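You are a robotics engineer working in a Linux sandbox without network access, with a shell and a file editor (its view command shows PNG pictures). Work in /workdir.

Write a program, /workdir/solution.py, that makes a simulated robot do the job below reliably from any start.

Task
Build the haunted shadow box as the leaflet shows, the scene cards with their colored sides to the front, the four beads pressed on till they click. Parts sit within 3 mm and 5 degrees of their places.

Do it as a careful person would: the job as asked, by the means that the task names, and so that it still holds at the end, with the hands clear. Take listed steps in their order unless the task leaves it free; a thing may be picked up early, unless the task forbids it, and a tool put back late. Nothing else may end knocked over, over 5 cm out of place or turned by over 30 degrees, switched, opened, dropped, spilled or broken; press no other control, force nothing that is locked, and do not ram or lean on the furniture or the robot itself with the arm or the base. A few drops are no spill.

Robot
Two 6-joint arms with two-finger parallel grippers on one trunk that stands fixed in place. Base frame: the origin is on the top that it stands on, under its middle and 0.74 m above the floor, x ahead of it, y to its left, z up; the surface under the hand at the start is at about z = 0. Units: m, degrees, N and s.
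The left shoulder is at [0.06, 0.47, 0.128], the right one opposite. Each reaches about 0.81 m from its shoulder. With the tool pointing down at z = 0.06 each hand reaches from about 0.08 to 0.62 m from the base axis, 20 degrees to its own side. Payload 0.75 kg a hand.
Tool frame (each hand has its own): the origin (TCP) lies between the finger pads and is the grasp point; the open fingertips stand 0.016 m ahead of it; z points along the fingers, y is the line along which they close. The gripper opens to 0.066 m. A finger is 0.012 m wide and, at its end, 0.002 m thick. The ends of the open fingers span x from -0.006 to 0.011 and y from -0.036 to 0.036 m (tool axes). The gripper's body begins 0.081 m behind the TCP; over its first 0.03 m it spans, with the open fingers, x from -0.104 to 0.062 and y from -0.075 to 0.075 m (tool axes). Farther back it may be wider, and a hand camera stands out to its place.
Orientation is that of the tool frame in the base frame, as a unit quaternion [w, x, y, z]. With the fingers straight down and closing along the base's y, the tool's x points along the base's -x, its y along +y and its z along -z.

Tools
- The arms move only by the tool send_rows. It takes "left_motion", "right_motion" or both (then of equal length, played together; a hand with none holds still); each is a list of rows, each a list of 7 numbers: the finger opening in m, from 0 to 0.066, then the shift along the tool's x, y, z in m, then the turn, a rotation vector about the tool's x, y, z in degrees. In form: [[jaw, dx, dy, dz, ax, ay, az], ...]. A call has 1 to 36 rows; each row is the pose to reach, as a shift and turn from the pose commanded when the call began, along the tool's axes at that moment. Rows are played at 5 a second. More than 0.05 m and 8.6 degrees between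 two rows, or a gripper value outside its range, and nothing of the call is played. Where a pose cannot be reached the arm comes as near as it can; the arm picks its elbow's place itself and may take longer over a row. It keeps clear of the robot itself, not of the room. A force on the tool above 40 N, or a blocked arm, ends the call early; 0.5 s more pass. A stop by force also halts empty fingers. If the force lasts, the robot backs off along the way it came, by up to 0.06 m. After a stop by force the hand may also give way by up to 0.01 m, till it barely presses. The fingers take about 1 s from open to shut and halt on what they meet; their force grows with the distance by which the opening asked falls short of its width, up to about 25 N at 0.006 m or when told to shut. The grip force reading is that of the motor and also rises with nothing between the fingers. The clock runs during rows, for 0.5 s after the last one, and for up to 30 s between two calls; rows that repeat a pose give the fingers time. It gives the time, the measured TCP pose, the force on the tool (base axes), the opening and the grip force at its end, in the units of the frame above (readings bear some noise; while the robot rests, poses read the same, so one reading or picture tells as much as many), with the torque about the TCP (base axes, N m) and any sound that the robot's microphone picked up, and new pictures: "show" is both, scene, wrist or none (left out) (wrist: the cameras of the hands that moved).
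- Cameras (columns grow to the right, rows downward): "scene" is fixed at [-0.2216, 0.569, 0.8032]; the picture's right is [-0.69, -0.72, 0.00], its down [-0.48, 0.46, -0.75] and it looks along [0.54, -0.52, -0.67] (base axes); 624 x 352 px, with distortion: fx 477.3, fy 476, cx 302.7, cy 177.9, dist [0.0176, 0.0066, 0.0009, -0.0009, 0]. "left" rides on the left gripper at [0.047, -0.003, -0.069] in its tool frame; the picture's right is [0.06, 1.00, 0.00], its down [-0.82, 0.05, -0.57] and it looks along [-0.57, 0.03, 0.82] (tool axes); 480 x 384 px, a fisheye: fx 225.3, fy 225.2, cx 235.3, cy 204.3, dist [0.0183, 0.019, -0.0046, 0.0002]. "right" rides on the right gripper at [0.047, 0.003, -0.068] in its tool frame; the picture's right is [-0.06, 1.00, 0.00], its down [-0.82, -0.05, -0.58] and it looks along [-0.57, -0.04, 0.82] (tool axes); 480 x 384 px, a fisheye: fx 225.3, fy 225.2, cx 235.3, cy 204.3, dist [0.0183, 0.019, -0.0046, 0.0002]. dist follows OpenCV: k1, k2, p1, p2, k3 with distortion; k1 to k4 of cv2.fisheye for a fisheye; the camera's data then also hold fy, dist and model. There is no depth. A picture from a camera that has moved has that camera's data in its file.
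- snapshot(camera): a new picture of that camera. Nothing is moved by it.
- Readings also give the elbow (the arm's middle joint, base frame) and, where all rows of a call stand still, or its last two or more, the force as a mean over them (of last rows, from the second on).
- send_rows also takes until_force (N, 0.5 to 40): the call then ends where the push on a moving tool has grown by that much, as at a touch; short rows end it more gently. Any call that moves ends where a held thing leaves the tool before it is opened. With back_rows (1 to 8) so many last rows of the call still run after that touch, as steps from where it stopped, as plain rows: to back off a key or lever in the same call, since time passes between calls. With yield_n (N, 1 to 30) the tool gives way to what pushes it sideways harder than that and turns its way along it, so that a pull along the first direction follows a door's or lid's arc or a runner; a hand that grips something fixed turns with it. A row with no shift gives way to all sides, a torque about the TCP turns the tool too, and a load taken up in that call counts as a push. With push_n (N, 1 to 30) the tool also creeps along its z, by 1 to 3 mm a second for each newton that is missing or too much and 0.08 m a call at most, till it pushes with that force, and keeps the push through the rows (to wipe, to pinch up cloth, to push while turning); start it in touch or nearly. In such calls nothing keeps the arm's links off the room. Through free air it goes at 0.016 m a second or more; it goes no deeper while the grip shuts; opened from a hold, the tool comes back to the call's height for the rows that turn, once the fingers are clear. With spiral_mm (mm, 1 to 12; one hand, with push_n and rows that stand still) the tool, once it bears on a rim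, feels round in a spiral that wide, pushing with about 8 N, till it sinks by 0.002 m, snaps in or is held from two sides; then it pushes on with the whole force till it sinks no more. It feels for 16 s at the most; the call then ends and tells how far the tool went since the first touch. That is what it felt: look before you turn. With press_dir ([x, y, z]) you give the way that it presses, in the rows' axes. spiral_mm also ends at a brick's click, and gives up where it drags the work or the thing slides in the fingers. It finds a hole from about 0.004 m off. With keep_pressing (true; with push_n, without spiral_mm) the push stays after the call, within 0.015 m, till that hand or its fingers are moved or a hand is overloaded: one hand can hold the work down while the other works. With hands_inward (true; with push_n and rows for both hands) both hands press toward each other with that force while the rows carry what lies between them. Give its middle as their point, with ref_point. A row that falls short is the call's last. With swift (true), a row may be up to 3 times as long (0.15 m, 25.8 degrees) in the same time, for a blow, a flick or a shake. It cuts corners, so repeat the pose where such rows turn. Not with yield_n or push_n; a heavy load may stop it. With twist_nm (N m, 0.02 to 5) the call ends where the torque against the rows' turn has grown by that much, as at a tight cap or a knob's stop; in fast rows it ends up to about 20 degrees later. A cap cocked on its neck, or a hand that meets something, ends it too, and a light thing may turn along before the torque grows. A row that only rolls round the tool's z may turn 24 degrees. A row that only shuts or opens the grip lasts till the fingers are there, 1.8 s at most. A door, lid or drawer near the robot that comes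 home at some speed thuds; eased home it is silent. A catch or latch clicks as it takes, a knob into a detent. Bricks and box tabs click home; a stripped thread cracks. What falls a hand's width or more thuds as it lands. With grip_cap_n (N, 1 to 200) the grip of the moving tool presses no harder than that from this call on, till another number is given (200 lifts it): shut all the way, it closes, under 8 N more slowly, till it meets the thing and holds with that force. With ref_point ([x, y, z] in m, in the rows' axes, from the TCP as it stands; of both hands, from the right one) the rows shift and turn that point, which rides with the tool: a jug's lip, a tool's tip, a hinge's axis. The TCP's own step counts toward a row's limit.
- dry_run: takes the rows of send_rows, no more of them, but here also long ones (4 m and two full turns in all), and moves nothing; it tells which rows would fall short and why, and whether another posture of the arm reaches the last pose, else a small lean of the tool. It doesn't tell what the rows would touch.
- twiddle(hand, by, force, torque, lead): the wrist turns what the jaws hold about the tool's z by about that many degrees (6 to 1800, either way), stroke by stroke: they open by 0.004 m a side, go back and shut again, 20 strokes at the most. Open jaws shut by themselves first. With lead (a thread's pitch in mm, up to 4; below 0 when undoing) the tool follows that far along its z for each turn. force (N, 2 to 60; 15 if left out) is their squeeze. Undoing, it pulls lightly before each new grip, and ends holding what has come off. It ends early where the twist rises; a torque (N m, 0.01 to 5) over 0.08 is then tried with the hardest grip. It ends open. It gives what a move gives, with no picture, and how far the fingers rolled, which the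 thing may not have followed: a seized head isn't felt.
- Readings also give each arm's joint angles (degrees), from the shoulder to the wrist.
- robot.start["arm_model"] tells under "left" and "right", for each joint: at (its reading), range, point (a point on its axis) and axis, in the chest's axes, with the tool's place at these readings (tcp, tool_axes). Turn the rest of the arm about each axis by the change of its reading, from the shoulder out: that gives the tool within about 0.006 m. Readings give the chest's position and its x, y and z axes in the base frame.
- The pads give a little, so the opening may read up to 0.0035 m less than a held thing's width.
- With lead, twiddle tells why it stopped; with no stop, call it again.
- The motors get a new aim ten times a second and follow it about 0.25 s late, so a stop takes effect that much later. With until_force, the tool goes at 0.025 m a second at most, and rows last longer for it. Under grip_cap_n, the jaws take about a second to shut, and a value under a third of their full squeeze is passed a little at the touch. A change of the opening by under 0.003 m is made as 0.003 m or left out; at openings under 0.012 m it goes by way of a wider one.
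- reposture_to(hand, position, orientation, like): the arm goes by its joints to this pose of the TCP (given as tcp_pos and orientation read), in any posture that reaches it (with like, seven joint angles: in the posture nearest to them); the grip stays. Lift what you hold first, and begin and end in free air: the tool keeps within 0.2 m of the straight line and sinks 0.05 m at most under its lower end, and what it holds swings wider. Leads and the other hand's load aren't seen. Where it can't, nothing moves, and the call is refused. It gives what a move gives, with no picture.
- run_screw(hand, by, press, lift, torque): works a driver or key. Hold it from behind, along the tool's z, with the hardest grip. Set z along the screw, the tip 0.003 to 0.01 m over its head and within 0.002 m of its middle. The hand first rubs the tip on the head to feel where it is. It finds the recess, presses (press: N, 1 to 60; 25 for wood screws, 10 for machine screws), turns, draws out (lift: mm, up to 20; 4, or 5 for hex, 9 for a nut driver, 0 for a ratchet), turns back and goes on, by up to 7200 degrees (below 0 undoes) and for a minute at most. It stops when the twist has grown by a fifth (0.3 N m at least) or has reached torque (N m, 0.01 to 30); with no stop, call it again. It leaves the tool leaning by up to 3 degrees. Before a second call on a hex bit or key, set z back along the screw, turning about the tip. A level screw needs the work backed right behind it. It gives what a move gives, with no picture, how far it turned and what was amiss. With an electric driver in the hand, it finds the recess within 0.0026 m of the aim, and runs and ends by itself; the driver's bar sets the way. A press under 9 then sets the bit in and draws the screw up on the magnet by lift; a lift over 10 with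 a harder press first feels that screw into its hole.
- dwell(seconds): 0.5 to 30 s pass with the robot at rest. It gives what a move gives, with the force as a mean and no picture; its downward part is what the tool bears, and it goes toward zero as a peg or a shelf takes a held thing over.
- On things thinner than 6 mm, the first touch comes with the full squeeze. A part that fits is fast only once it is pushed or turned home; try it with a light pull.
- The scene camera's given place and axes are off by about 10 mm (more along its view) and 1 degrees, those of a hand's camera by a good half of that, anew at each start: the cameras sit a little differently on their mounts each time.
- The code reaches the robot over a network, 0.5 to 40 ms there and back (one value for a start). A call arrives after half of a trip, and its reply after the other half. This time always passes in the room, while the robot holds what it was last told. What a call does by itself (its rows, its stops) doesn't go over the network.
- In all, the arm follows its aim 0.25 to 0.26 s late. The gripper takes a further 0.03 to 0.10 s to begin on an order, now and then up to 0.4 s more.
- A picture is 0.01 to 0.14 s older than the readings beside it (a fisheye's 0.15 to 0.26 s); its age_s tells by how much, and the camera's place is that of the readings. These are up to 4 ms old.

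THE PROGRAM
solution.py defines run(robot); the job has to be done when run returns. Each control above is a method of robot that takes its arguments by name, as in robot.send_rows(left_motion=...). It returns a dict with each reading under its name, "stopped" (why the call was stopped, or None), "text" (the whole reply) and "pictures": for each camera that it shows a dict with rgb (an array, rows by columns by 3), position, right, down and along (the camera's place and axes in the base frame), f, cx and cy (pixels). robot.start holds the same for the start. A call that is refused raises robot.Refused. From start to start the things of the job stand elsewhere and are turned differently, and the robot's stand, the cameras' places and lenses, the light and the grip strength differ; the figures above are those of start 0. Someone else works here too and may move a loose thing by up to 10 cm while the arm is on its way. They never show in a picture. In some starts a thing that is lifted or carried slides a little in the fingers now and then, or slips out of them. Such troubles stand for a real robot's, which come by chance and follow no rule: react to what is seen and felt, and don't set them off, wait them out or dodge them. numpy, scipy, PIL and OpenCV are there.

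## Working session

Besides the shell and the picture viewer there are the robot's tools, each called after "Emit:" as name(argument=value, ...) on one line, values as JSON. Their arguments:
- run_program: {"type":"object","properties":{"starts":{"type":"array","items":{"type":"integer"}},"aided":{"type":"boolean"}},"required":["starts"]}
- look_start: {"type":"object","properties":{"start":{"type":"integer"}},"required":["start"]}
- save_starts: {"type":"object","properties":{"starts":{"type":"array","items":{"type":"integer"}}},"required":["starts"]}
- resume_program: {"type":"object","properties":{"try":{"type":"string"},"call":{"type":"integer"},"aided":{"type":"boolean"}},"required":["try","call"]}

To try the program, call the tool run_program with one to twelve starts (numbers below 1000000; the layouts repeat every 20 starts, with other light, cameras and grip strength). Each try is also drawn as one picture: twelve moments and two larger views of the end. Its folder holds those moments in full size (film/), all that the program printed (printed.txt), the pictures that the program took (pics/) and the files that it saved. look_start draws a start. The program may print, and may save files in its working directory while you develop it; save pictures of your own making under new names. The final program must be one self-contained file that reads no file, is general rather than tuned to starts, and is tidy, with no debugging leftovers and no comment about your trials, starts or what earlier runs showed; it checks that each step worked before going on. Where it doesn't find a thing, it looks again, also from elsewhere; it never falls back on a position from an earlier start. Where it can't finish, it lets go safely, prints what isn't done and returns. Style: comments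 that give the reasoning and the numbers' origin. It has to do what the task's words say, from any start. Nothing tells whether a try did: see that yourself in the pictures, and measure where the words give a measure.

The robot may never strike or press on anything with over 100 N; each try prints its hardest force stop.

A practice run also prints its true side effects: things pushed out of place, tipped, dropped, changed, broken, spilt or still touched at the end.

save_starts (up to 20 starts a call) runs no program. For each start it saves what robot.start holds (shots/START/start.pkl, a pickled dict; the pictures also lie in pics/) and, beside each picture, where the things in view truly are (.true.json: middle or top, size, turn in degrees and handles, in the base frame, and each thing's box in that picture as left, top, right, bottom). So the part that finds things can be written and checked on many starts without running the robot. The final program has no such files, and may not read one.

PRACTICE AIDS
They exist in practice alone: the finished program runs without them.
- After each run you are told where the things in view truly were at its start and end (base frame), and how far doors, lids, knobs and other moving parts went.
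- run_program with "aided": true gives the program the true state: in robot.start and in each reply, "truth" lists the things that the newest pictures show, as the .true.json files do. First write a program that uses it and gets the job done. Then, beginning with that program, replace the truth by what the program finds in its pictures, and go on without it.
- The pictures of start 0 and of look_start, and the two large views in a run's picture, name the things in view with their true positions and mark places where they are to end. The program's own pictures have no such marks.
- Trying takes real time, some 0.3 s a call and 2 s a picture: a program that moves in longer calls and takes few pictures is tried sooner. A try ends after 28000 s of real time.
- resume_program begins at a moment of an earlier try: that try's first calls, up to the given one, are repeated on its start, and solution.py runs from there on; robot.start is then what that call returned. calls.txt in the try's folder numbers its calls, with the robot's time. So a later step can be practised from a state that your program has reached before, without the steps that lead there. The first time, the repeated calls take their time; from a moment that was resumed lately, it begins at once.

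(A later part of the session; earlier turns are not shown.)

```bash
cd /workdir/dev; cat a_geom.py b_shape.py c_parts.py
```

```text
import cv2
import numpy as np
from scipy.spatial.transform import Rotation

X, Y, Z = np.eye(3)


def turn(vector):
    """Rotation matrix of a rotation vector in degrees."""
    return cv2.Rodrigues(np.radians(np.asarray(vector, float)))[0]


def turn_of(matrix):
    """Rotation vector in degrees of a rotation matrix or a pose."""
    return Rotation.from_matrix(matrix[:3, :3]).as_rotvec(degrees=True)


def pose(place=(0, 0, 0), rotation=np.eye(3)):
    out = np.eye(4)
    out[:3, :3], out[:3, 3] = rotation, place
    return out


def inverse(p):
    return pose(-p[:3, :3].T @ p[:3, 3], p[:3, :3].T)


def apply(p, points):
    return np.asarray(points, float) @ p[:3, :3].T + p[:3, 3]


def twist(six):
    """Pose of a shift and a rotation vector."""
    return pose(six[:3], turn(six[3:]))


def twist_of(p):
    return np.r_[p[:3, 3], turn_of(p)]


def unit(v):
    v = np.asarray(v, float)
    return v / (np.linalg.norm(v, axis=-1, keepdims=True) + 1e-12)


def norm(v):
    return float(np.linalg.norm(v))
from a_geom import *


def box(low, high, far_low=None, far_high=None):
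    """The eight corners of a box, or of a frustum whose upper end has other x and y bounds."""
    ends = ((low, high, low[2]), (far_low or low, far_high or high, high[2]))
    return np.array([(x, y, z) for a, b, z in ends for y in (a[1], b[1]) for x in (a[0], b[0])], float)


class Hulls:
    """Convex bodies with eight corners each, for keeping the arms clear of things."""

    FACES = np.array([(0, 1, 3, 2), (4, 5, 7, 6), (0, 1, 5, 4), (2, 3, 7, 6), (0, 2, 6, 4), (1, 3, 7, 5)])
    EDGES = np.array([(0, 1), (0, 2), (0, 4), (1, 5), (2, 6), (3, 7)])  # the other six run alike

    def __init__(self, corners, normals=None):
        self.corners, self.normals = np.array(corners, float).reshape(-1, 8, 3), normals
        if normals is None:
            a, b, c, d = np.moveaxis(self.corners[:, self.FACES], 2, 0)
            normals = unit(np.cross(c - a, d - b))
            self.normals = normals * np.sign((normals * (a - self.corners.mean(1, keepdims=True))).sum(2, keepdims=True))
        self.levels = (self.normals @ self.corners.transpose(0, 2, 1)).max(2)

    def moved(self, p):
        return Hulls(apply(p, self.corners), self.normals @ p[:3, :3].T)

    @staticmethod
    def join(sets):
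        return Hulls(np.vstack([h.corners for h in sets]), np.vstack([h.normals for h in sets]))

    def beyond(self, other):
        heights = other.corners.transpose(1, 0, 2) @ self.normals.transpose(1, 0, 2).reshape(-1, 3).T
        return (heights.min(0).reshape(len(other.corners), 6, -1) - self.levels.T).max(1)

    def gap(self, other):
        return self.gaps(other).min()

    def gaps(self, other):
        """The distance to each of the others, or less. Each pair is parted by the best of its faces and, if it
        is close, of the planes along an edge of each."""
        gaps = np.maximum(self.beyond(other), other.beyond(self).T)
        i, j = np.nonzero((gaps < 10) & (gaps > -20))
        if len(i):
            a, b = other.corners[i], self.corners[j]
            edges = [c[:, self.EDGES[:, 1]] - c[:, self.EDGES[:, 0]] for c in (a, b)]
            axes = unit(np.cross(edges[0][:, :, None], edges[1][:, None]).reshape(len(i), -1, 3) + 1e-4)
            a, b = a @ axes.transpose(0, 2, 1), b @ axes.transpose(0, 2, 1)
            gaps[i, j] = np.maximum(gaps[i, j], np.maximum(a.min(1) - b.max(1), b.min(1) - a.max(1)).max(1))
        return gaps.min(1)


class Shape:
    """What a picture can show of a rigid thing: points along its edges, marks on its faces for their
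    colour, and boxes that stand for it where it hides something else. Those are its cores, and its hulls
    enclose it. A flat thing may show another paint from its rear, which faces +x."""

    def __init__(self, *hulls, rear=None):
        self.rows, self.mark_rows, self.box_rows, self.hulls = [], [], [], Hulls(hulls)
        self.rear = [PAINT_NAMES.index(rear)] if rear else []

    def sample(self, at, along, face, other, paint, radius=0, dark=0, width=99):
        """A point on the edge between two faces (given by their normals). With a radius, the point lies
        on the axis of a round body and stands for its outline. dark: a hole lies beyond the edge.
        width: that of the narrower face."""
        self.rows.append(np.r_[at, unit(along), unit(face), unit(other), PAINT_NAMES.index(paint), radius, dark, width])

    def edge(self, a, b, face, other, paint, step=5, **more):
        a, b = np.array(a, float), np.array(b, float)
        n = max(1, int(norm(b - a) / step + 0.37))
        for k in range(n):
            self.sample(a + (b - a) * (k + 0.75) / (n + 0.5), b - a, face, other, paint, **more)

    def block(self, low, high, paint, step=5, foot=True, solid=True):
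        low, high = np.array(low, float), np.array(high, float)
        for i in range(3):
            j, k = (i + 1) % 3, (i + 2) % 3
            for sj in (-1, 1):
                for sk in (-1, 1):
                    a = low.copy()
                    a[j], a[k] = (high if sj > 0 else low)[j], (high if sk > 0 else low)[k]
                    b = a.copy()
                    b[i] = high[i]
                    if foot or b[2] > low[2]:
                        self.edge(a, b, sj * np.eye(3)[j], sk * np.eye(3)[k], paint, step,
                                  width=min((high - low)[[j, k]]))
        if solid:
            self.solid(low, high)

    def slot(self, middle, half_x, half_y, paint, step=4):
        """The rim of a rectangular hole in a top face."""
        m = np.array(middle, float)
        for s in (-1, 1):
            for along, across in ((half_x * X, half_y * Y), (half_y * Y, half_x * X)):
                self.edge(m + s * across - along, m + s * across + along, Z, -s * across, paint, step, dark=1)

    def ring(self, middle, radius, paint, n, face=(0, 1), other=(1, 0), **more):
        """A rim round an upright axis. The normals of its two faces are given outward and upward."""
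        for a in np.arange(n) * 2 * np.pi / n:
            axes = np.array([(np.cos(a), np.sin(a), 0), Z])
            self.sample(middle + radius * axes[0], np.cross(Z, axes[0]), face @ axes, other @ axes, paint, **more)

    def rod(self, foot, length, radius, paint, n, top_radius=None):
        """The two side outlines of an upright cylinder or cone."""
        for t in (np.arange(n) + 0.75) / (n + 0.5):
            r = radius if top_radius is None else radius + t * (top_radius - radius)
            for s in (-1, 1):
                self.sample(foot + t * length * Z, Z, Z, Z, paint, radius=s * r)

    def plate(self, outline, half, paint, step=3, hole=False, closed=True, **more):
        """A flat piece across x, 2 * half thick, with an outline that runs anticlockwise in y and z."""
        outline = np.array(outline, float)
        for a, b in list(zip(outline, np.roll(outline, -1, 0)))[:None if closed else -1]:
            out = np.array([0, b[1] - a[1], a[0] - b[0]]) * (-1 if hole else 1)
            for s in (-1, 1):
                self.edge([s * half, *a], [s * half, *b], s * X, out, paint, step, width=2 * half, **more)

    def mark(self, xs, ys, zs, face, paint):
        for at in np.array(np.meshgrid(xs, ys, zs), float).reshape(3, -1).T:
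            self.mark_rows.append(np.r_[at, unit(face), PAINT_NAMES.index(paint)])

    def solid(self, low, high):
        self.box_rows.append((low, high))

    def column(self, foot, radius, height):
        """Boxes that fill an upright cylinder."""
        for x, y in radius * np.array([(0.94, 0.33), (0.7, 0.7), (0.33, 0.94)]):
            self.solid(np.add(foot, (-x, -y, 0)), np.add(foot, (x, y, height)))

    def done(self):
        rows = np.array(self.rows, float).reshape(-1, 16)
        self.at, self.along, self.face, self.other = (rows[:, i:i + 3] for i in (0, 3, 6, 9))
        self.paint, self.radius, self.dark, self.width = rows[:, 12].astype(int), rows[:, 13], rows[:, 14], rows[:, 15]
        self.marks = np.array(self.mark_rows, float).reshape(-1, 7)
        self.boxes = np.array(self.box_rows, float).reshape(-1, 2, 3)
        self.cores = Hulls([box(*bounds) for bounds in self.boxes])
        return self


# The kit's colours as the hands' cameras show them against the white table: log(red/green), log(blue/green),
# the leeway in these two, and the least and most brightness, from shade to full light.
PAINTS = {
    "brown": (0.25, -0.33, 0.11, 0.10, 1.10),
    "wood": (0.14, -0.26, 0.11, 0.20, 1.30),
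    "orange": (0.57, -0.56, 0.22, 0.06, 1.10),
    "slate": (0.00, 0.05, 0.10, 0.08, 0.50),
    "black": (0.03, -0.02, 0.12, 0.00, 0.40),
    "grey": (0.04, -0.06, 0.09, 0.15, 0.65),
    "white": (0.03, -0.07, 0.09, 0.27, 2.00),
    "green": (-0.25, -0.48, 0.19, 0.08, 0.90),
    "blue": (-0.16, 0.41, 0.18, 0.05, 0.80),
    "purple": (0.27, 0.38, 0.18, 0.05, 0.70),
    "flame": (0.16, -0.38, 0.22, 0.25, 1.30),
}
PAINT_NAMES = list(PAINTS)
PAINT_TABLE = np.array(list(PAINTS.values()), np.float32)
from b_shape import *

# The kit's dimensions, measured in pictures. In each frame x runs to the back, y to the left and z up;
# a part's origin lies in the middle of the face that it rests on.
BOARD, DECK = 19, 22  # heights of the rack and the tray, and of the base's top
POST_TOP, PIN_TOP = 133, 146
POSTS = [(x, y) for x in (60, -60) for y in (80, -80)]
TENON = 14  # the length of tenons and tabs, and the depth of slots and sockets
CARD_HEIGHT, WALL_HEIGHT = 108, 110
LETTERING = box((-105, -30, 6), (-104, 30, 16))  # on the base's front; it would pass for a dark figure
CARD_COLOURS = ("blue", "purple", "black", "green", "white")  # the leaflet's order, back to front

# Each figure's colour, and the left half of its outline (y, z) from the foot to the crown.
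FIGURES = {
    "bat": ("purple", [(14, 0), (15, 8), (22, 12), (27, 10), (28.8, 17.5), (25, 27), (14, 23), (6, 19), (4, 29), (2, 24)]),
    "ghost": ("white", [(16, 0), (13, 19), (17, 21), (19.7, 25), (17.5, 28.7), (12, 25), (10.5, 33.5), (7.5, 38), (3, 40.2)]),
    "pumpkin": ("orange", [(12.5, 0), (16.5, 4), (19, 9), (19.7, 14), (19, 19), (16.5, 24), (13, 27.5), (8, 29), (2.7, 28),
                           (2.7, 35)]),
    "cat": ("black", [(15, 0), (15, 5), (12, 5.5), (12.5, 10), (12, 16), (8.5, 24), (9.6, 30), (8.7, 43), (4, 36.7)]),
}

# The lower outline (y, z) of each card's window, from its right side on, as far as it is plain; and up to what
# height the card is whole.
SCENERY = {
    "purple": (36, [(-66, 43.5), (-21.5, 36), (10, 37), (38, 39.5)]),
    "black": (26, [(-66, 26), (-22.7, 26), (-22.7, 67.3), (-27.3, 67.3), (-17.3, 85.3), (-7.3, 67.3)]),
    "green": (17, [(-66, 33.6), (-60, 32), (-60, 44), (-54, 48.7), (-48, 44), (-48, 29.3), (-10.7, 17.6), (15, 17.6)]),
    "white": (20, [(-66, 21), (-26, 21), (-26, 11.3), (22, 11.3)]),
}


def base_shape():
    shape = Shape(box((-105, -100, 0), (105, 100, DECK)), *(box((x - 5, y - 5, 0), (x + 5, y + 5, POST_TOP)) for x, y in POSTS),
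                  *(box((x - 3, y - 3, POST_TOP), (x + 3, y + 3, PIN_TOP)) for x, y in POSTS))
    shape.block((-105, -100, 0), (105, 100, DECK), "brown", 8, foot=False)
    for side in (-1, 1):
        shape.slot((0, 80 * side, DECK), 30.35, 7.2, "brown")
        shape.ring(np.array((79, 32 * side, DECK)), 19, "brown", 24, other=(-1, 0), dark=1)
    for y in (-52, 0, 52):
        shape.slot((-85, y, DECK), 2.2, 12.35, "brown")
    for x, y in POSTS:
        shape.rod(np.array((x, y, DECK)), POST_TOP - DECK, 5, "wood", 14)
        shape.rod(np.array((x, y, POST_TOP + 1)), 8, 3, "wood", 3)
        shape.column((x, y, DECK), 5, POST_TOP - DECK)
        shape.solid((x - 2.3, y - 2.3, POST_TOP), (x + 2.3, y + 2.3, PIN_TOP - 1))
    shape.mark([-95, -60, -30, 0, 30, 55, 95], [-92, -60, -30, 0, 30, 60, 92], [DECK], Z, "brown")
    return shape.done()


def board_shape(half_x, half_y):
    shape = Shape(box((-half_x, -half_y, 0), (half_x, half_y, BOARD)))
    shape.block((-half_x, -half_y, 0), (half_x, half_y, BOARD), "wood", 10, foot=False)
    shape.mark(np.linspace(-1, 1, 5) * (half_x - 8), np.linspace(-1, 1, 5) * (half_y - 8), [BOARD], Z, "wood")
    return shape.done()


def candle_shape():
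    shape = Shape(box((-17, -17, 0), (17, 17, 25)), box((-4, -4, 25), (4, 4, 44)))
    shape.rod(np.zeros(3), 25, 18, "white", 6)
    shape.ring(25 * Z, 18, "white", 20)
    shape.ring(np.zeros(3), 18, "white", 20, face=(0, -1))
    shape.rod(30 * Z, 6, 4, "flame", 2)
    shape.column((0, 0, 0), 18, 25)
    shape.solid((-2.5, -2.5, 25), (2.5, 2.5, 43))
    shape.mark([-10, 10], [-10, 10], [25], Z, "white")
    shape.mark([0], [0], [43.5], Z, "flame")
    return shape.done()


def wall_shape():
    """The grooves face -y. They are 3.6 wide and 6 deep, and flare to 7.6 at the top. The tenon's end tapers."""
    top = WALL_HEIGHT
    shape = Shape(box((-50, -7, 0), (50, 7, top)), box((-30, -7, -TENON), (30, 7, 0)))
    shape.edge((-50, 7, top), (50, 7, top), Z, Y, "orange")
    for k in (-1, 1):
        shape.edge((50 * k, -7, top), (50 * k, 7, top), Z, k * X, "orange", 4)
        shape.edge((50 * k, -7, 0), (50 * k, 7, 0), -Z, k * X, "orange", 4)
        shape.edge((-29.4, 6.4 * k, -TENON), (29.4, 6.4 * k, -TENON), -Z, k * Y, "wood", 3)
        shape.edge((29.4 * k, -6.4, -TENON), (29.4 * k, 6.4, -TENON), -Z, k * X, "wood", 3)
        for j in (-1, 1):
            shape.edge((50 * k, 7 * j, 0), (50 * k, 7 * j, top), k * X, j * Y, "orange", 6, width=14)
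            shape.edge((50 * k, 7 * j, 0), (0, 7 * j, 0), -Z, j * Y, "orange")
            shape.edge((30 * k, 7 * j, 0), (30 * k, 7 * j, 2 - TENON), k * X, j * Y, "wood", 3, width=14)
    for x in range(-40, 41, 20):
        for k in (-1, 1):
            shape.edge((x + 1.8 * k, -7, 5), (x + 1.8 * k, -7, top - 12), -Y, -k * X, "orange", 14, dark=1)
            shape.edge((x + 3.8 * k, -7, top), (x + 3.8 * k, -1, top), Z, -k * X, "orange", 4, dark=1)
            shape.edge((x + 3.8 * k, -7, top), (x + 10 * k, -7, top), Z, -Y, "orange", 4)
        shape.edge((x - 3.8, -1, top), (x + 3.8, -1, top), Z, -Y, "orange", 4, dark=1)
    shape.solid((-50, -7, 0), (50, 7, top))
    shape.solid((-29.4, -6.4, -TENON), (29.4, 6.4, 0))
    for k in (-1, 1):
        shape.mark([-30, -10, 10, 30], [7 * k], [20, 55, 90], k * Y, "orange")
    shape.mark([-40, -20, 0, 20, 40], [3], [top], Z, "orange")
    return shape.done()


def card_shape(colour):
    """The coloured side faces -x. The blue card has a moon cut out; the others are frames round their scenery,
    12 wide at the sides and 16 at the top."""
    top = CARD_HEIGHT
    shape = Shape(box((-1.5, -78, 0), (1.5, 78, top)), rear="grey")
    shape.block((-1.5, -78, 0), (1.5, 78, top), colour, 6, solid=colour == "blue")
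    if colour == "blue":
        moon = [(-44 + 14.7 * np.cos(a), 70.4 + 14.7 * np.sin(a)) for a in np.radians(range(0, 360, 15))]
        shape.plate(moon, 1.5, colour, 7, hole=True)
    else:
        ground, scenery = SCENERY[colour]
        shape.plate([(66, 45), (66, 92), (-66, 92)] + scenery, 1.5, colour, 7, hole=True, closed=False)
        for low, high in (((-78, 0), (-66, top)), ((66, 0), (78, top)), ((-78, 92), (78, top)), ((-78, 0), (78, ground))):
            shape.solid((-1.5, *low), (1.5, *high))
    for side, paint in ((-1, colour), (1, "grey")):
        shape.mark([1.5 * side], np.arange(-70, 71, 14), [top - 8], side * X, paint)
        shape.mark([1.5 * side], [-72, 72], [30, 50, 70], side * X, paint)
    shape.mark([0], np.arange(-70, 71, 14), [top], Z, colour)
    return shape.done()


def roof_shape():
    shape = Shape(box((-70, -92, 0), (70, 92, 4)), box((-10, -30, 4), (10, 30, 26)))
    shape.block((-70, -92, 0), (70, 92, 4), "slate", 8, foot=False)
    shape.block((-10, -30, 4), (10, 30, 26), "brown", 4)
    shape.slot((0, 0, 26), 2.2, 12.35, "brown")
    for x, y in POSTS:
        shape.ring(np.array([x, y, 4]), 3.9, "slate", 8, other=(-1, 0))
    shape.mark([-55, -30, 30, 55], [-70, -45, 0, 45, 70], [4], Z, "slate")
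    shape.mark([-6, 6], [-22, 0, 22], [26], Z, "brown")
    return shape.done()


def bead_shape():
    """A cap with a rounded shoulder, which shows only as an outline, and a flat dome."""
    shape = Shape(box((-7.5, -7.5, 0), (7.5, 7.5, 18)))
    shape.rod(np.zeros(3), 14, 7.9, "orange", 5)
    shape.ring(np.zeros(3), 7.9, "orange", 16, face=(0, -1))
    shape.ring(14.5 * Z, 7.8, "orange", 16, face=(1, 0.5), width=0)
    shape.ring(17.2 * Z, 6.4, "orange", 16, face=(0.15, 1), other=(1, 0.5))
    shape.column((0, 0, 0), 7.6, 15)
    shape.mark([-3, 3], [-3, 3], [17.5], Z, "orange")
    for way in (X, Y, -X, -Y):
        shape.mark([7.9 * way[0]], [7.9 * way[1]], [4, 11], way, "orange")
    return shape.done()


def figure_shape(name):
    paint, half = FIGURES[name]
    half = [(12, -TENON), (12, 0)] + half
    (wide, waist), high = max(half), max(z for _, z in half)
    crown = max(y for y, z in half if z > high - 9)
    shape = Shape(box((-2, -12, -TENON), (2, 12, 0)), box((-2, -wide, 0), (2, wide, waist + 4)),
                  box((-2, -wide, waist + 4), (2, wide, high), (-2, -crown), (2, crown)))
    shape.plate(half + [(-y, z) for y, z in half[::-1]], 2, paint)
    # The ghost's eyes and mouth are all that stands out when it lies on the white table.
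    for y, z in ((-4.5, 30), (4.5, 30), (0, 21)) if name == "ghost" else ():
        oval = [(y + 2.3 * np.cos(a), z + 3.2 * np.sin(a)) for a in np.radians(range(0, 360, 45))]
        shape.plate(oval, 2, paint, hole=True, dark=1)
    shape.solid((-2, -11.5, -TENON), (2, 11.5, 19))
    shape.solid((-2, -7, 19), (2, 7, half[-1][1] - 2))
    for k in (-1, 1):
        shape.mark([2 * k], [-8, 0, 8], [3, 13], k * X, paint)
    return shape.done()


# The corners of a finger's hull, from its stated size and its outline in its own camera's picture. y is measured
# outward from where its tip touches.
FINGER = np.array([(8.3, 0, 16.7), (-1.6, 0, 16.7), (8.3, 2, 16.7), (-1.6, 2, 16.7), (-27.7, 7.2, -55), (21.5, 31.1, -50),
                   (-27.7, 33, -55), (28, 9, -55), (28, 34, -57), (19, 4.5, -35)])


def finger_shape(side):
    """The edges of a finger that its hand's camera sees against the background."""
    mirror = np.array([1, side, 1])
    shape = Shape(mirror * box((-31, 1.5, -55), (26, 33, 16.7), (-2, 0), (8.5, 2)), mirror * box((-33, 1.5, -82), (28, 33, -55)))
    shape.edge((8.25, 0, 16.69), (-1.55, 0, 16.69), -side * Y, Z, "black", 2.2)
    shape.edge((-1.55, 0, 16.69), mirror * (-23.73, 6.13, -44.25), -side * Y, 0.3 * Z - X, "black", 4.2)
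    shape.edge(mirror * (8.25, 1.94, 16.69), mirror * (17.53, 22.38, -30), X + 0.3 * Z, side * Y - 0.3 * X, "black", 3.3)
    shape.mark([3], [2 * side], [10, 0, -10], X - side * Y, "black")
    for z in range(16, -55, -12):
        depth = 22 - z
        corners = mirror * np.array([(-1.6 - 0.36 * depth, 0.08 * depth, z - 12), (8.3 + 0.2 * depth, 2 + 0.44 * depth, z)])
        shape.solid(corners.min(0), corners.max(0))
    return shape.done()


def palm_shape():
    """The rail of the fingers, the camera on +x, the bracket on -x and the wrist."""
    shape = Shape(box((-24, -76, -110), (22, 76, -80)), box((22, -10, -98), (62, 10, -74)), box((-70, -28, -120), (-22, 28, -81)),
                  box((-112, -24, -146), (-55, 24, -95)), box((-55, -22, -140), (22, 22, -110)),
                  box((-36, -36, -232), (36, 36, -140)))
    for corners in shape.hulls.corners:
        shape.solid(corners.min(0), corners.max(0))
    return shape.done()


def room_hulls():
    """The table, the robot's shoulders, its mast, which leans back from its foot, and the wall 650 to the right."""
    return Hulls([box((-500, -1000, -500), (1500, 1000, 0)), box((-15, 395, 0), (135, 545, 300)),
                  box((-15, -545, 0), (135, -395, 300)), box((-52, -52, 0), (52, 52, 100)),
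                  box((-35, -32, 100), (32, 32, 560), (-180, -32), (-105, 32)), box((-500, -1000, 0), (1500, -644, 1500))])


def leaflet_hulls(foot):
    """The leaflet leans back by 25 degrees and is 400 wide and 270 high; this allows for its turn and shift."""
    return Hulls(box((foot, -290, 0), (foot + 300, 270, 285), (foot + 115, -290), (foot + 300, 270)))
```

```bash
cd /workdir/dev; cat g_plan.py
```

```text
from f_world import *

SAFE_GAP = 16  # a moving arm strays up to about 10 mm from its path
SAFE_HEIGHT = 165  # over the pins, wherever the base may have been moved to
CHANGE_COST = 7  # a change of hands is as unwelcome as a squeeze through 2 mm of room


def ease(t):
    t = np.clip(t, 0, 1)
    return t * t * (3 - 2 * t)


def back(tool, distance):
    return tool @ pose(-distance * Z)


def quick_joints(arm, tool, margin=3):
    """Joint readings good enough for planning, or None if the pose is out of reach."""
    if not within_limits(joints(arm.shoulder, tool), -12):
        return None
    q = arm.solve(tool, 2)
    return q if within_limits(q, margin) else None


class Planner:
    """Chooses grips, viewpoints and routes that the arms can reach and that keep clear of everything."""

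    def __init__(self, world):
        self.world, self.known = world, {}

    def obstacles(self, *without):
        loose = [n for n in self.world.things if n not in without and all(n is not a.held for a in self.world.arms)]
        return Hulls.join([self.world.room] + [n.shape.hulls.moved(n.world()) for n in loose])

    def strain(self, arm, tools, hand, obstacles):
        """What it costs to take these tool poses in turn: infinite if one is out of reach or touches something.
        A cost of 1 stands for 5 mm of room, 6 degrees to a joint's limit, or 12 to the elbow's."""
        qs = []
        for tool in tools:
            qs.append(quick_joints(arm, tool))
            if qs[-1] is None or abs(qs[-1][5] - qs[0][5]) > 90:
                return np.inf
        gap = min(arm.body(q, hand).gap(obstacles) for q in qs)
        if gap < 1.5:
            return np.inf
        room = np.minimum(np.array(qs) - JOINT_LOW, JOINT_HIGH - np.array(qs)).min(0)
        return (5 / gap) ** 2 + (6 / room.min()) ** 2 + (12 / room[2]) ** 2

    def way_out(self, part):
        """The poses through which a part leaves its place."""
        rise = 22 if isinstance(part, (Wall, Card, Figure)) else 15
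        return [part.world(), pose(rise * Z) @ part.world()]

    def pick_strain(self, arm, part, grip):
        if grip.sink and abs(part.world()[2, 0]) < 0.85:
            return np.inf
        tool = part.world() @ grip.tool
        tools = [back(tool, 60), back(tool, 25)] + [p @ grip.tool for p in self.way_out(part)]
        return self.strain(arm, tools, arm.hand_hulls(grip.jaw), self.obstacles(part))

    def way_in(self, part, angle, gate):
        """The poses through which a part comes to its seat: a gate in free air, just over the rim, and home."""
        seat = self.world.base.world() @ part.seat
        return [seat @ pose(lift, turn(angle * Z)) for lift in ((part.depth + 5) * Z + gate, (part.depth + 5) * Z, part.drop * Z)]

    def seating(self, arm, part, tool, jaw):
        """The best turn and gate for seating a part held with the tool at that pose in its frame, and the cost."""
        obstacles, hand, best = self.obstacles(part), arm.hand_hulls(jaw), (np.inf, None, None)
        for angle in part.turns:
            for gate in part.gates:
                way = self.way_in(part, angle, gate)
                cost = self.strain(arm, [p @ tool for p in way] + [back(way[-1] @ tool, 40)], hand, obstacles)
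                if cost < best[0]:
                    gap = part.shape.hulls.moved(way[0]).gap(obstacles)
                    best = min(best, (cost + (5 / max(gap, 0.1)) ** 2, angle, gate), key=lambda b: b[0])
        return best

    def round_seating(self, arm, part, grip):
        """The cost of seating with a grip. Grips that differ only by a turn of a round part are seated alike."""
        key = (arm, *np.round(grip.tool[2], 3)) if len(part.turns) > 1 else (arm, grip)
            self.known[key] = self.seating(arm, part, grip.tool, grip.jaw)[0] if grip.tool[2, 2] < 0 else np.inf

    def seatable(self, arm, part):
        """The grips with which an arm can seat a part, the best first."""
        if arm not in self.known:
            costs = [(grip.cost + self.round_seating(arm, part, grip), grip) for grip in part.grips]
            self.known[arm] = sorted((c for c in costs if c[0] < np.inf), key=lambda c: c[0])
        return self.known[arm]

    def meeting(self, giver, part, tool, jaw, grip):
        """The cost and the pose of a part, held with the tool at that pose in its frame, at which the other
        hand can take it with the grip. The hands come from their own sides; free is a turn about y."""
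        taker, obstacles, hand = giver.other, self.obstacles(part), giver.other.hand_hulls(grip.jaw)
        apart = unit((tool[:3, 3] - HAND * tool[:3, 2] - grip.tool[:3, 3] + HAND * grip.tool[:3, 2]) * giver.side)
        across = unit(np.cross(apart, 0.2 * tool[:3, 0] - tool[:3, 2] - grip.tool[:3, 2]))
        upright = np.array([across, apart, np.cross(across, apart)])
        middle, best = (tool[:3, 3] + grip.tool[:3, 3]) / 2, (np.inf, None)
        for place in ((200, -60, 290), (200, 0, 290), (200, 60, 290), (270, -60, 290), (270, 0, 290), (270, 60, 290)):
            for lean in (0, 25, 50):
                for sway, swing in ((0, 0), (-20, 0), (20, 0), (0, -25), (0, 25)):
                    rotation = turn(swing * Z) @ turn(-lean * Y) @ turn(sway * X) @ upright
                    at = pose(place - rotation @ middle, rotation)
                    if quick_joints(taker, at @ grip.tool) is None:
                        continue
                    strain = self.strain(giver, [at @ tool, back(at @ tool, 40)], giver.hand_hulls(jaw, part, tool), obstacles)
                    if strain < best[0]:
                        held = Hulls.join([obstacles, giver.body(giver.solve(at @ tool, 2), giver.hand_hulls(jaw))])
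                        strain += self.strain(taker, [back(at @ grip.tool, 70), at @ grip.tool], hand, held)
                        best = min(best, (strain, at), key=lambda b: b[0])
        return best

    def handover(self, giver, part, tool, jaw, count):
        """The first of count changes of hands after which a part can be seated: the cost of all, the part's
        pose and the other hand's grip."""
        taker = giver.other
        giving = Hulls.join([giver.hand_hulls(jaw).moved(back(tool, d)) for d in (0, 40)])
        wanted = self.seatable(taker, part) if count == 1 else [(g.cost, g) for g in part.spare_grips if not g.swivel.any()]
        for cost, grip in sorted(wanted, key=lambda w: w[0]):
            if min(taker.hand_hulls(grip.jaw).moved(back(grip.tool, d)).gap(giving) for d in (0, 25, 60)) < 6:
                continue
            if count > 1:
                if (taker, grip, count) not in self.known:
                    self.known[taker, grip, count] = self.handover(taker, part, grip.tool, grip.jaw, count - 1)[0]
                cost += self.known[taker, grip, count]
            if cost < np.inf:
                strain, at = self.meeting(giver, part, tool, jaw, grip)
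                if at is not None:
                    return cost + strain, at, grip
        return np.inf, None, None

    def first_grip(self, part):
        """The cost, the arm and the grip with which a part is best taken, and how often it then changes hands.
        If no grip leads to its seat, any will do: it can be set down the handier way up."""
        self.known = {}
        picks = sorted(((grip.cost + self.pick_strain(arm, part, grip), arm, grip)
                        for arm in self.world.arms for grip in part.grips + part.spare_grips), key=lambda p: p[0])
        best = (np.inf, *picks[0][1:], 0) if picks[0][0] < np.inf else (np.inf, None, None, 0)
        for count in (0, 1, 2):
            for cost, arm, grip in picks:
                cost += CHANGE_COST * count
                if cost >= best[0] - 2 * count:
                    break
                cost += self.handover(arm, part, grip.tool, grip.jaw, count)[0] if count else self.round_seating(arm, part, grip)
                best = min(best, (cost, arm, grip, count), key=lambda b: b[0])
        return best

    def next_hand(self, arm):
        """What it costs to seat the held part, and None if that is best done as it is held; else its pose
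        and the other hand's grip for a change."""
        self.known, part, tool = {}, arm.held, arm.grasp()
        best = (self.seating(arm, part, tool, arm.grip.jaw)[0] if tool[2, 2] < 0 else np.inf, None)
        for count in (1, 2):
            if best[0] > (CHANGE_COST + 2) * count:
                cost, at, grip = self.handover(arm, part, tool, arm.grip.jaw, count)
                best = min(best, (cost + CHANGE_COST * count, (at, grip)), key=lambda b: b[0])
        return best

    def pusher(self, part, spot, shifts, usual=None):
        """The arm, its pose and the point of its shut fingertips (in the tool's frame) with which a spot of a
        part is best pushed on and led through the shifts: as upright as can be. None if there is none."""
        obstacles, hand, best = self.obstacles(part), self.world.left.hand_hulls(0), (np.inf, None)
        for arm in self.world.arms:
            for heading in range(0, 360, 15):
                for lean in (0, 8, 16, 24, 32, 40, -8, -16, -24, -32, -40):
                    rotation = turn(heading * Z) @ turn(-lean * Y) @ DOWN
                    point = np.array([PAD[0] - 4 * np.sign(np.round(rotation[2, 0], 3)), 0, FINGER[0, 2]])
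                    tool = pose(spot - rotation @ point, rotation)
                    cost = (lean / 15) ** 2 + (arm is not usual)
                    if cost < best[0]:
                        cost += self.strain(arm, [pose(shift) @ tool for shift in shifts], hand, obstacles)
                        cost += np.abs(joints(arm.shoulder, tool) - arm.q).max() / 200
                        best = min(best, (cost, (arm, tool, point)), key=lambda b: b[0])
        return best[1]

    def dragging(self, part):
        """The level shift that brings a part farthest into the open without its running into anything, and
        the fingertip for it, which bears on the middle of the part's bulk."""
        world, obstacles, ways = part.world(), self.obstacles(part), []
        low, high = max(part.shape.boxes, key=lambda bounds: np.prod(bounds[1] - bounds[0]))
        spot = apply(world, (low + high) / 2) + min((high - low) / 2 / (np.abs(world[2, :3]) + 1e-6)) * Z
        gap = lambda shift: part.shape.hulls.moved(pose(shift + 3 * Z) @ world).gap(obstacles)
        for heading in range(0, 360, 15):
            for length in range(10, 101, 10):
                shift = length * turn(heading * Z) @ X
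                if gap(shift) < min(gap(0 * X), 0) - 1:
                    break
                end = apply(world, part.middle) + shift
                floor = self.world.under(end[None], part)[0]
                room = Hulls(box(end * [1, 1, 0] + floor * Z + 60 * Z - 1, end + 130 * Z)).gap(obstacles)
                beside = Hulls(box(end * [1, 1, 0] + floor * Z + 4 * Z - 1, end + 9 * Z)).gap(
                    Hulls(obstacles.corners[obstacles.corners[..., 2].max(1) > floor + 1]))
                ways.append((min(room, beside, 55) - length / 10, shift))
        for _, shift in sorted(ways, key=lambda way: -way[0])[:12]:
            pusher = self.pusher(part, spot, [40 * Z, 0 * Z, shift / 2, shift, shift + 40 * Z])
            if pusher:
                return shift, *pusher
        raise Setback(f"there is no way to take the {part.name}")

    def resting_place(self, arm):
        """The tool's pose that brings a held part down to a free patch of the table, the handiest way up
        that can be reached."""
        part, grasp, best = arm.held, arm.grasp(), (np.inf, None)
        obstacles, hand = self.obstacles(), arm.hand_hulls(arm.grip.jaw)
        for rest in [*part.rests, *part.tilts()]:
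            for heading in range(0, 360, 45):
                for spin in part.turns if rest.any() else [0]:
                    rotation = turn(heading * Z) @ turn(rest) @ turn(spin * Z)
                    for x, y in ((130, 120), (130, 200), (130, 280), (200, 400), (280, 500), (360, 500)):
                        at = pose((x, arm.side * y, 2 - (part.corners @ rotation[2]).min()), rotation)
                        tools = [at @ grasp, pose(40 * Z) @ at @ grasp, back(at @ grasp, 45)]
                        strain = self.strain(arm, tools, hand, obstacles) if tools[0][2, 2] < -0.3 else np.inf
                        if strain < best[0] and part.shape.hulls.moved(pose(15 * Z) @ at).gap(obstacles) > 12:
                            best = (strain, at @ grasp)
            if best[1] is not None:
                return best[1]
        raise Setback(f"there is no free place for the {part.name}")

    def route(self, arm, goal, partner=True):
        """Joint readings, a row each, along an arc to the goal, or None. The arcs differ in how far they lift
        the hand; if none will do, they are bent at random."""
        hand, start, obstacles = arm.load(), arm.q, self.obstacles()
        if partner:
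            obstacles = Hulls.join([obstacles, arm.other.body(arm.other.q, arm.other.load())])
        ends = [arm.body(q, hand) for q in (start, goal)]
        ends = [(body.corners[:-2].mean((0, 1)), body.gaps(obstacles), body.corners[..., 2].min()) for body in ends]
        t, random, best = np.linspace(0, 1, 61)[:, None], np.random.default_rng(0), (-np.inf, None)
        for trial, lift in enumerate([0, 5, 10, 16, 23, 31, 40] + list(random.uniform(5, 35, 50))):
            delay, bump = min(lift / 70, 0.25), ease(t / 0.4) * ease((1 - t) / 0.4)
            path = start + (goal - start) * ease((t - delay) / (1 - 2 * delay))
            # The shoulder lifts until the upper arm stands upright, then the elbow; the wrist keeps the hand's slant.
            wanted = bump[:, 0] * lift
            by_shoulder = np.minimum(wanted, 6 * np.logaddexp(0, (path[:, 1] + 4) / 6))
            by_elbow = 1.2 * (wanted - by_shoulder)
            path[:, 1] -= by_shoulder
            path[:, 2] -= by_elbow
            path[:, 4] += (by_shoulder + by_elbow) * np.cos(np.radians(path[:, 3]))
            if trial > 6:
                path += bump * random.normal(size=6) * [12, 8, 15, 15, 15, 25]
            path = np.clip(path, np.min([JOINT_LOW + 2, start, goal], 0), np.max([JOINT_HIGH - 2, start, goal], 0))
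            path, spare = self.rows(arm, path), np.inf
            for q in np.vstack([path, (np.vstack([start, path[:-1]]) + path) / 2])[random.permutation(2 * len(path))]:
                body = arm.body(q, hand)
                middle, lowest = body.corners[:-2].mean((0, 1)), body.corners[..., 2].min()
                aside = [norm((middle - end[0])[:2]) for end in ends]
                gaps = np.min([end[1] - 2.5 + 0.2 * max(d - 15, 0) for end, d in zip(ends, aside)], 0).clip(max=SAFE_GAP)
                height = min([SAFE_HEIGHT] + [end[2] - 25 + 0.8 * d for end, d in zip(ends, aside)])
                spare = min(spare, (body.gaps(obstacles) - gaps).min(), max(lowest - height, -2))
                if spare <= best[0]:
                    break
            best = max(best, (spare, path), key=lambda b: b[0])
            if best[0] >= 0 or trial >= 6 and best[0] >= -2:
                break
        return best[1] if best[0] > -5 else None

    @staticmethod
    def rows(arm, path):
        """Space a path into rows of at most 32 mm and 6.5 degrees that start and end gently."""
        tools = np.array([links(arm.shoulder, q)[0] for q in path])
        shifts = np.linalg.norm(np.diff(tools[:, :3, 3], axis=0), axis=1)
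        turns = np.degrees(Rotation.from_matrix(tools[:-1, :3, :3].transpose(0, 2, 1) @ tools[1:, :3, :3]).magnitude())
        length = np.r_[0, np.cumsum(np.max([shifts / 32, turns / 6.5, np.abs(np.diff(path, axis=0)).max(1) / 9], 0) + 1e-6)]
        speed = np.r_[0.25, 0.6, np.ones(int(np.ceil(max(length[-1] - 1.7, 0)))), 0.6, 0.25]
        return np.array([np.interp(np.cumsum(speed) / speed.sum() * length[-1], length, column) for column in path.T]).T

    def vantage(self, arm, points, keep_clear=(), ranges=(130, 170, 220, 280), elevations=(15, 30, 45, 60), taken=(), along=None):
        """Joint readings from which an arm's camera sees most of the points: from near by, from another side
        than the eyes already taken, and along a line if one is given. None if there are none."""
        middle, hand = points.mean(0), arm.hand_hulls(OPEN) if not arm.held else arm.load()
        obstacles = Hulls.join([self.obstacles(), *keep_clear])
        scene = [n for n in self.world.scene if arm.tool not in n.chain()]
        choices = []
        for heading in range(0, 360, 20):
            for elevation in elevations:
                way = turn(heading * Z) @ turn(-elevation * Y) @ X
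                fresh = min([1] + [0.3 + norm(np.cross(way, unit(eye - middle))) for eye in taken])
                fresh *= 1 if along is None else min(0.2 + abs(way @ along), 1)
                choices += [(fresh * 200 / (100 + distance), middle + distance * way) for distance in ranges]
        best = (0, None)
        for worth, eye in sorted(choices, key=lambda c: -c[0]):
            if worth <= best[0]:
                break
            seen = None
            for roll in (0, 40, -40, 80, -80, 180):
                # The fingers fill the picture's lower half, so the points go 20 degrees above its middle.
                sight = unit(middle - eye)
                right = unit(np.cross(Z, sight))
                axes = np.array([right, np.cross(sight, right), sight]).T @ turn(roll * Z) @ turn(-20 * X)
                q = quick_joints(arm, pose(eye, axes) @ inverse(arm.camera.local), 6)
                if q is None:
                    continue
                seen = 1 - hidden(points - 2 * sight, eye, scene).mean() if seen is None else seen
                value = worth * seen ** 2 - 0.0006 * np.abs(q - arm.q).max()
                if value > best[0] and arm.body(q, hand).gap(obstacles) > SAFE_GAP + 4:
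                    best = (value, q)
        return best[1]
```

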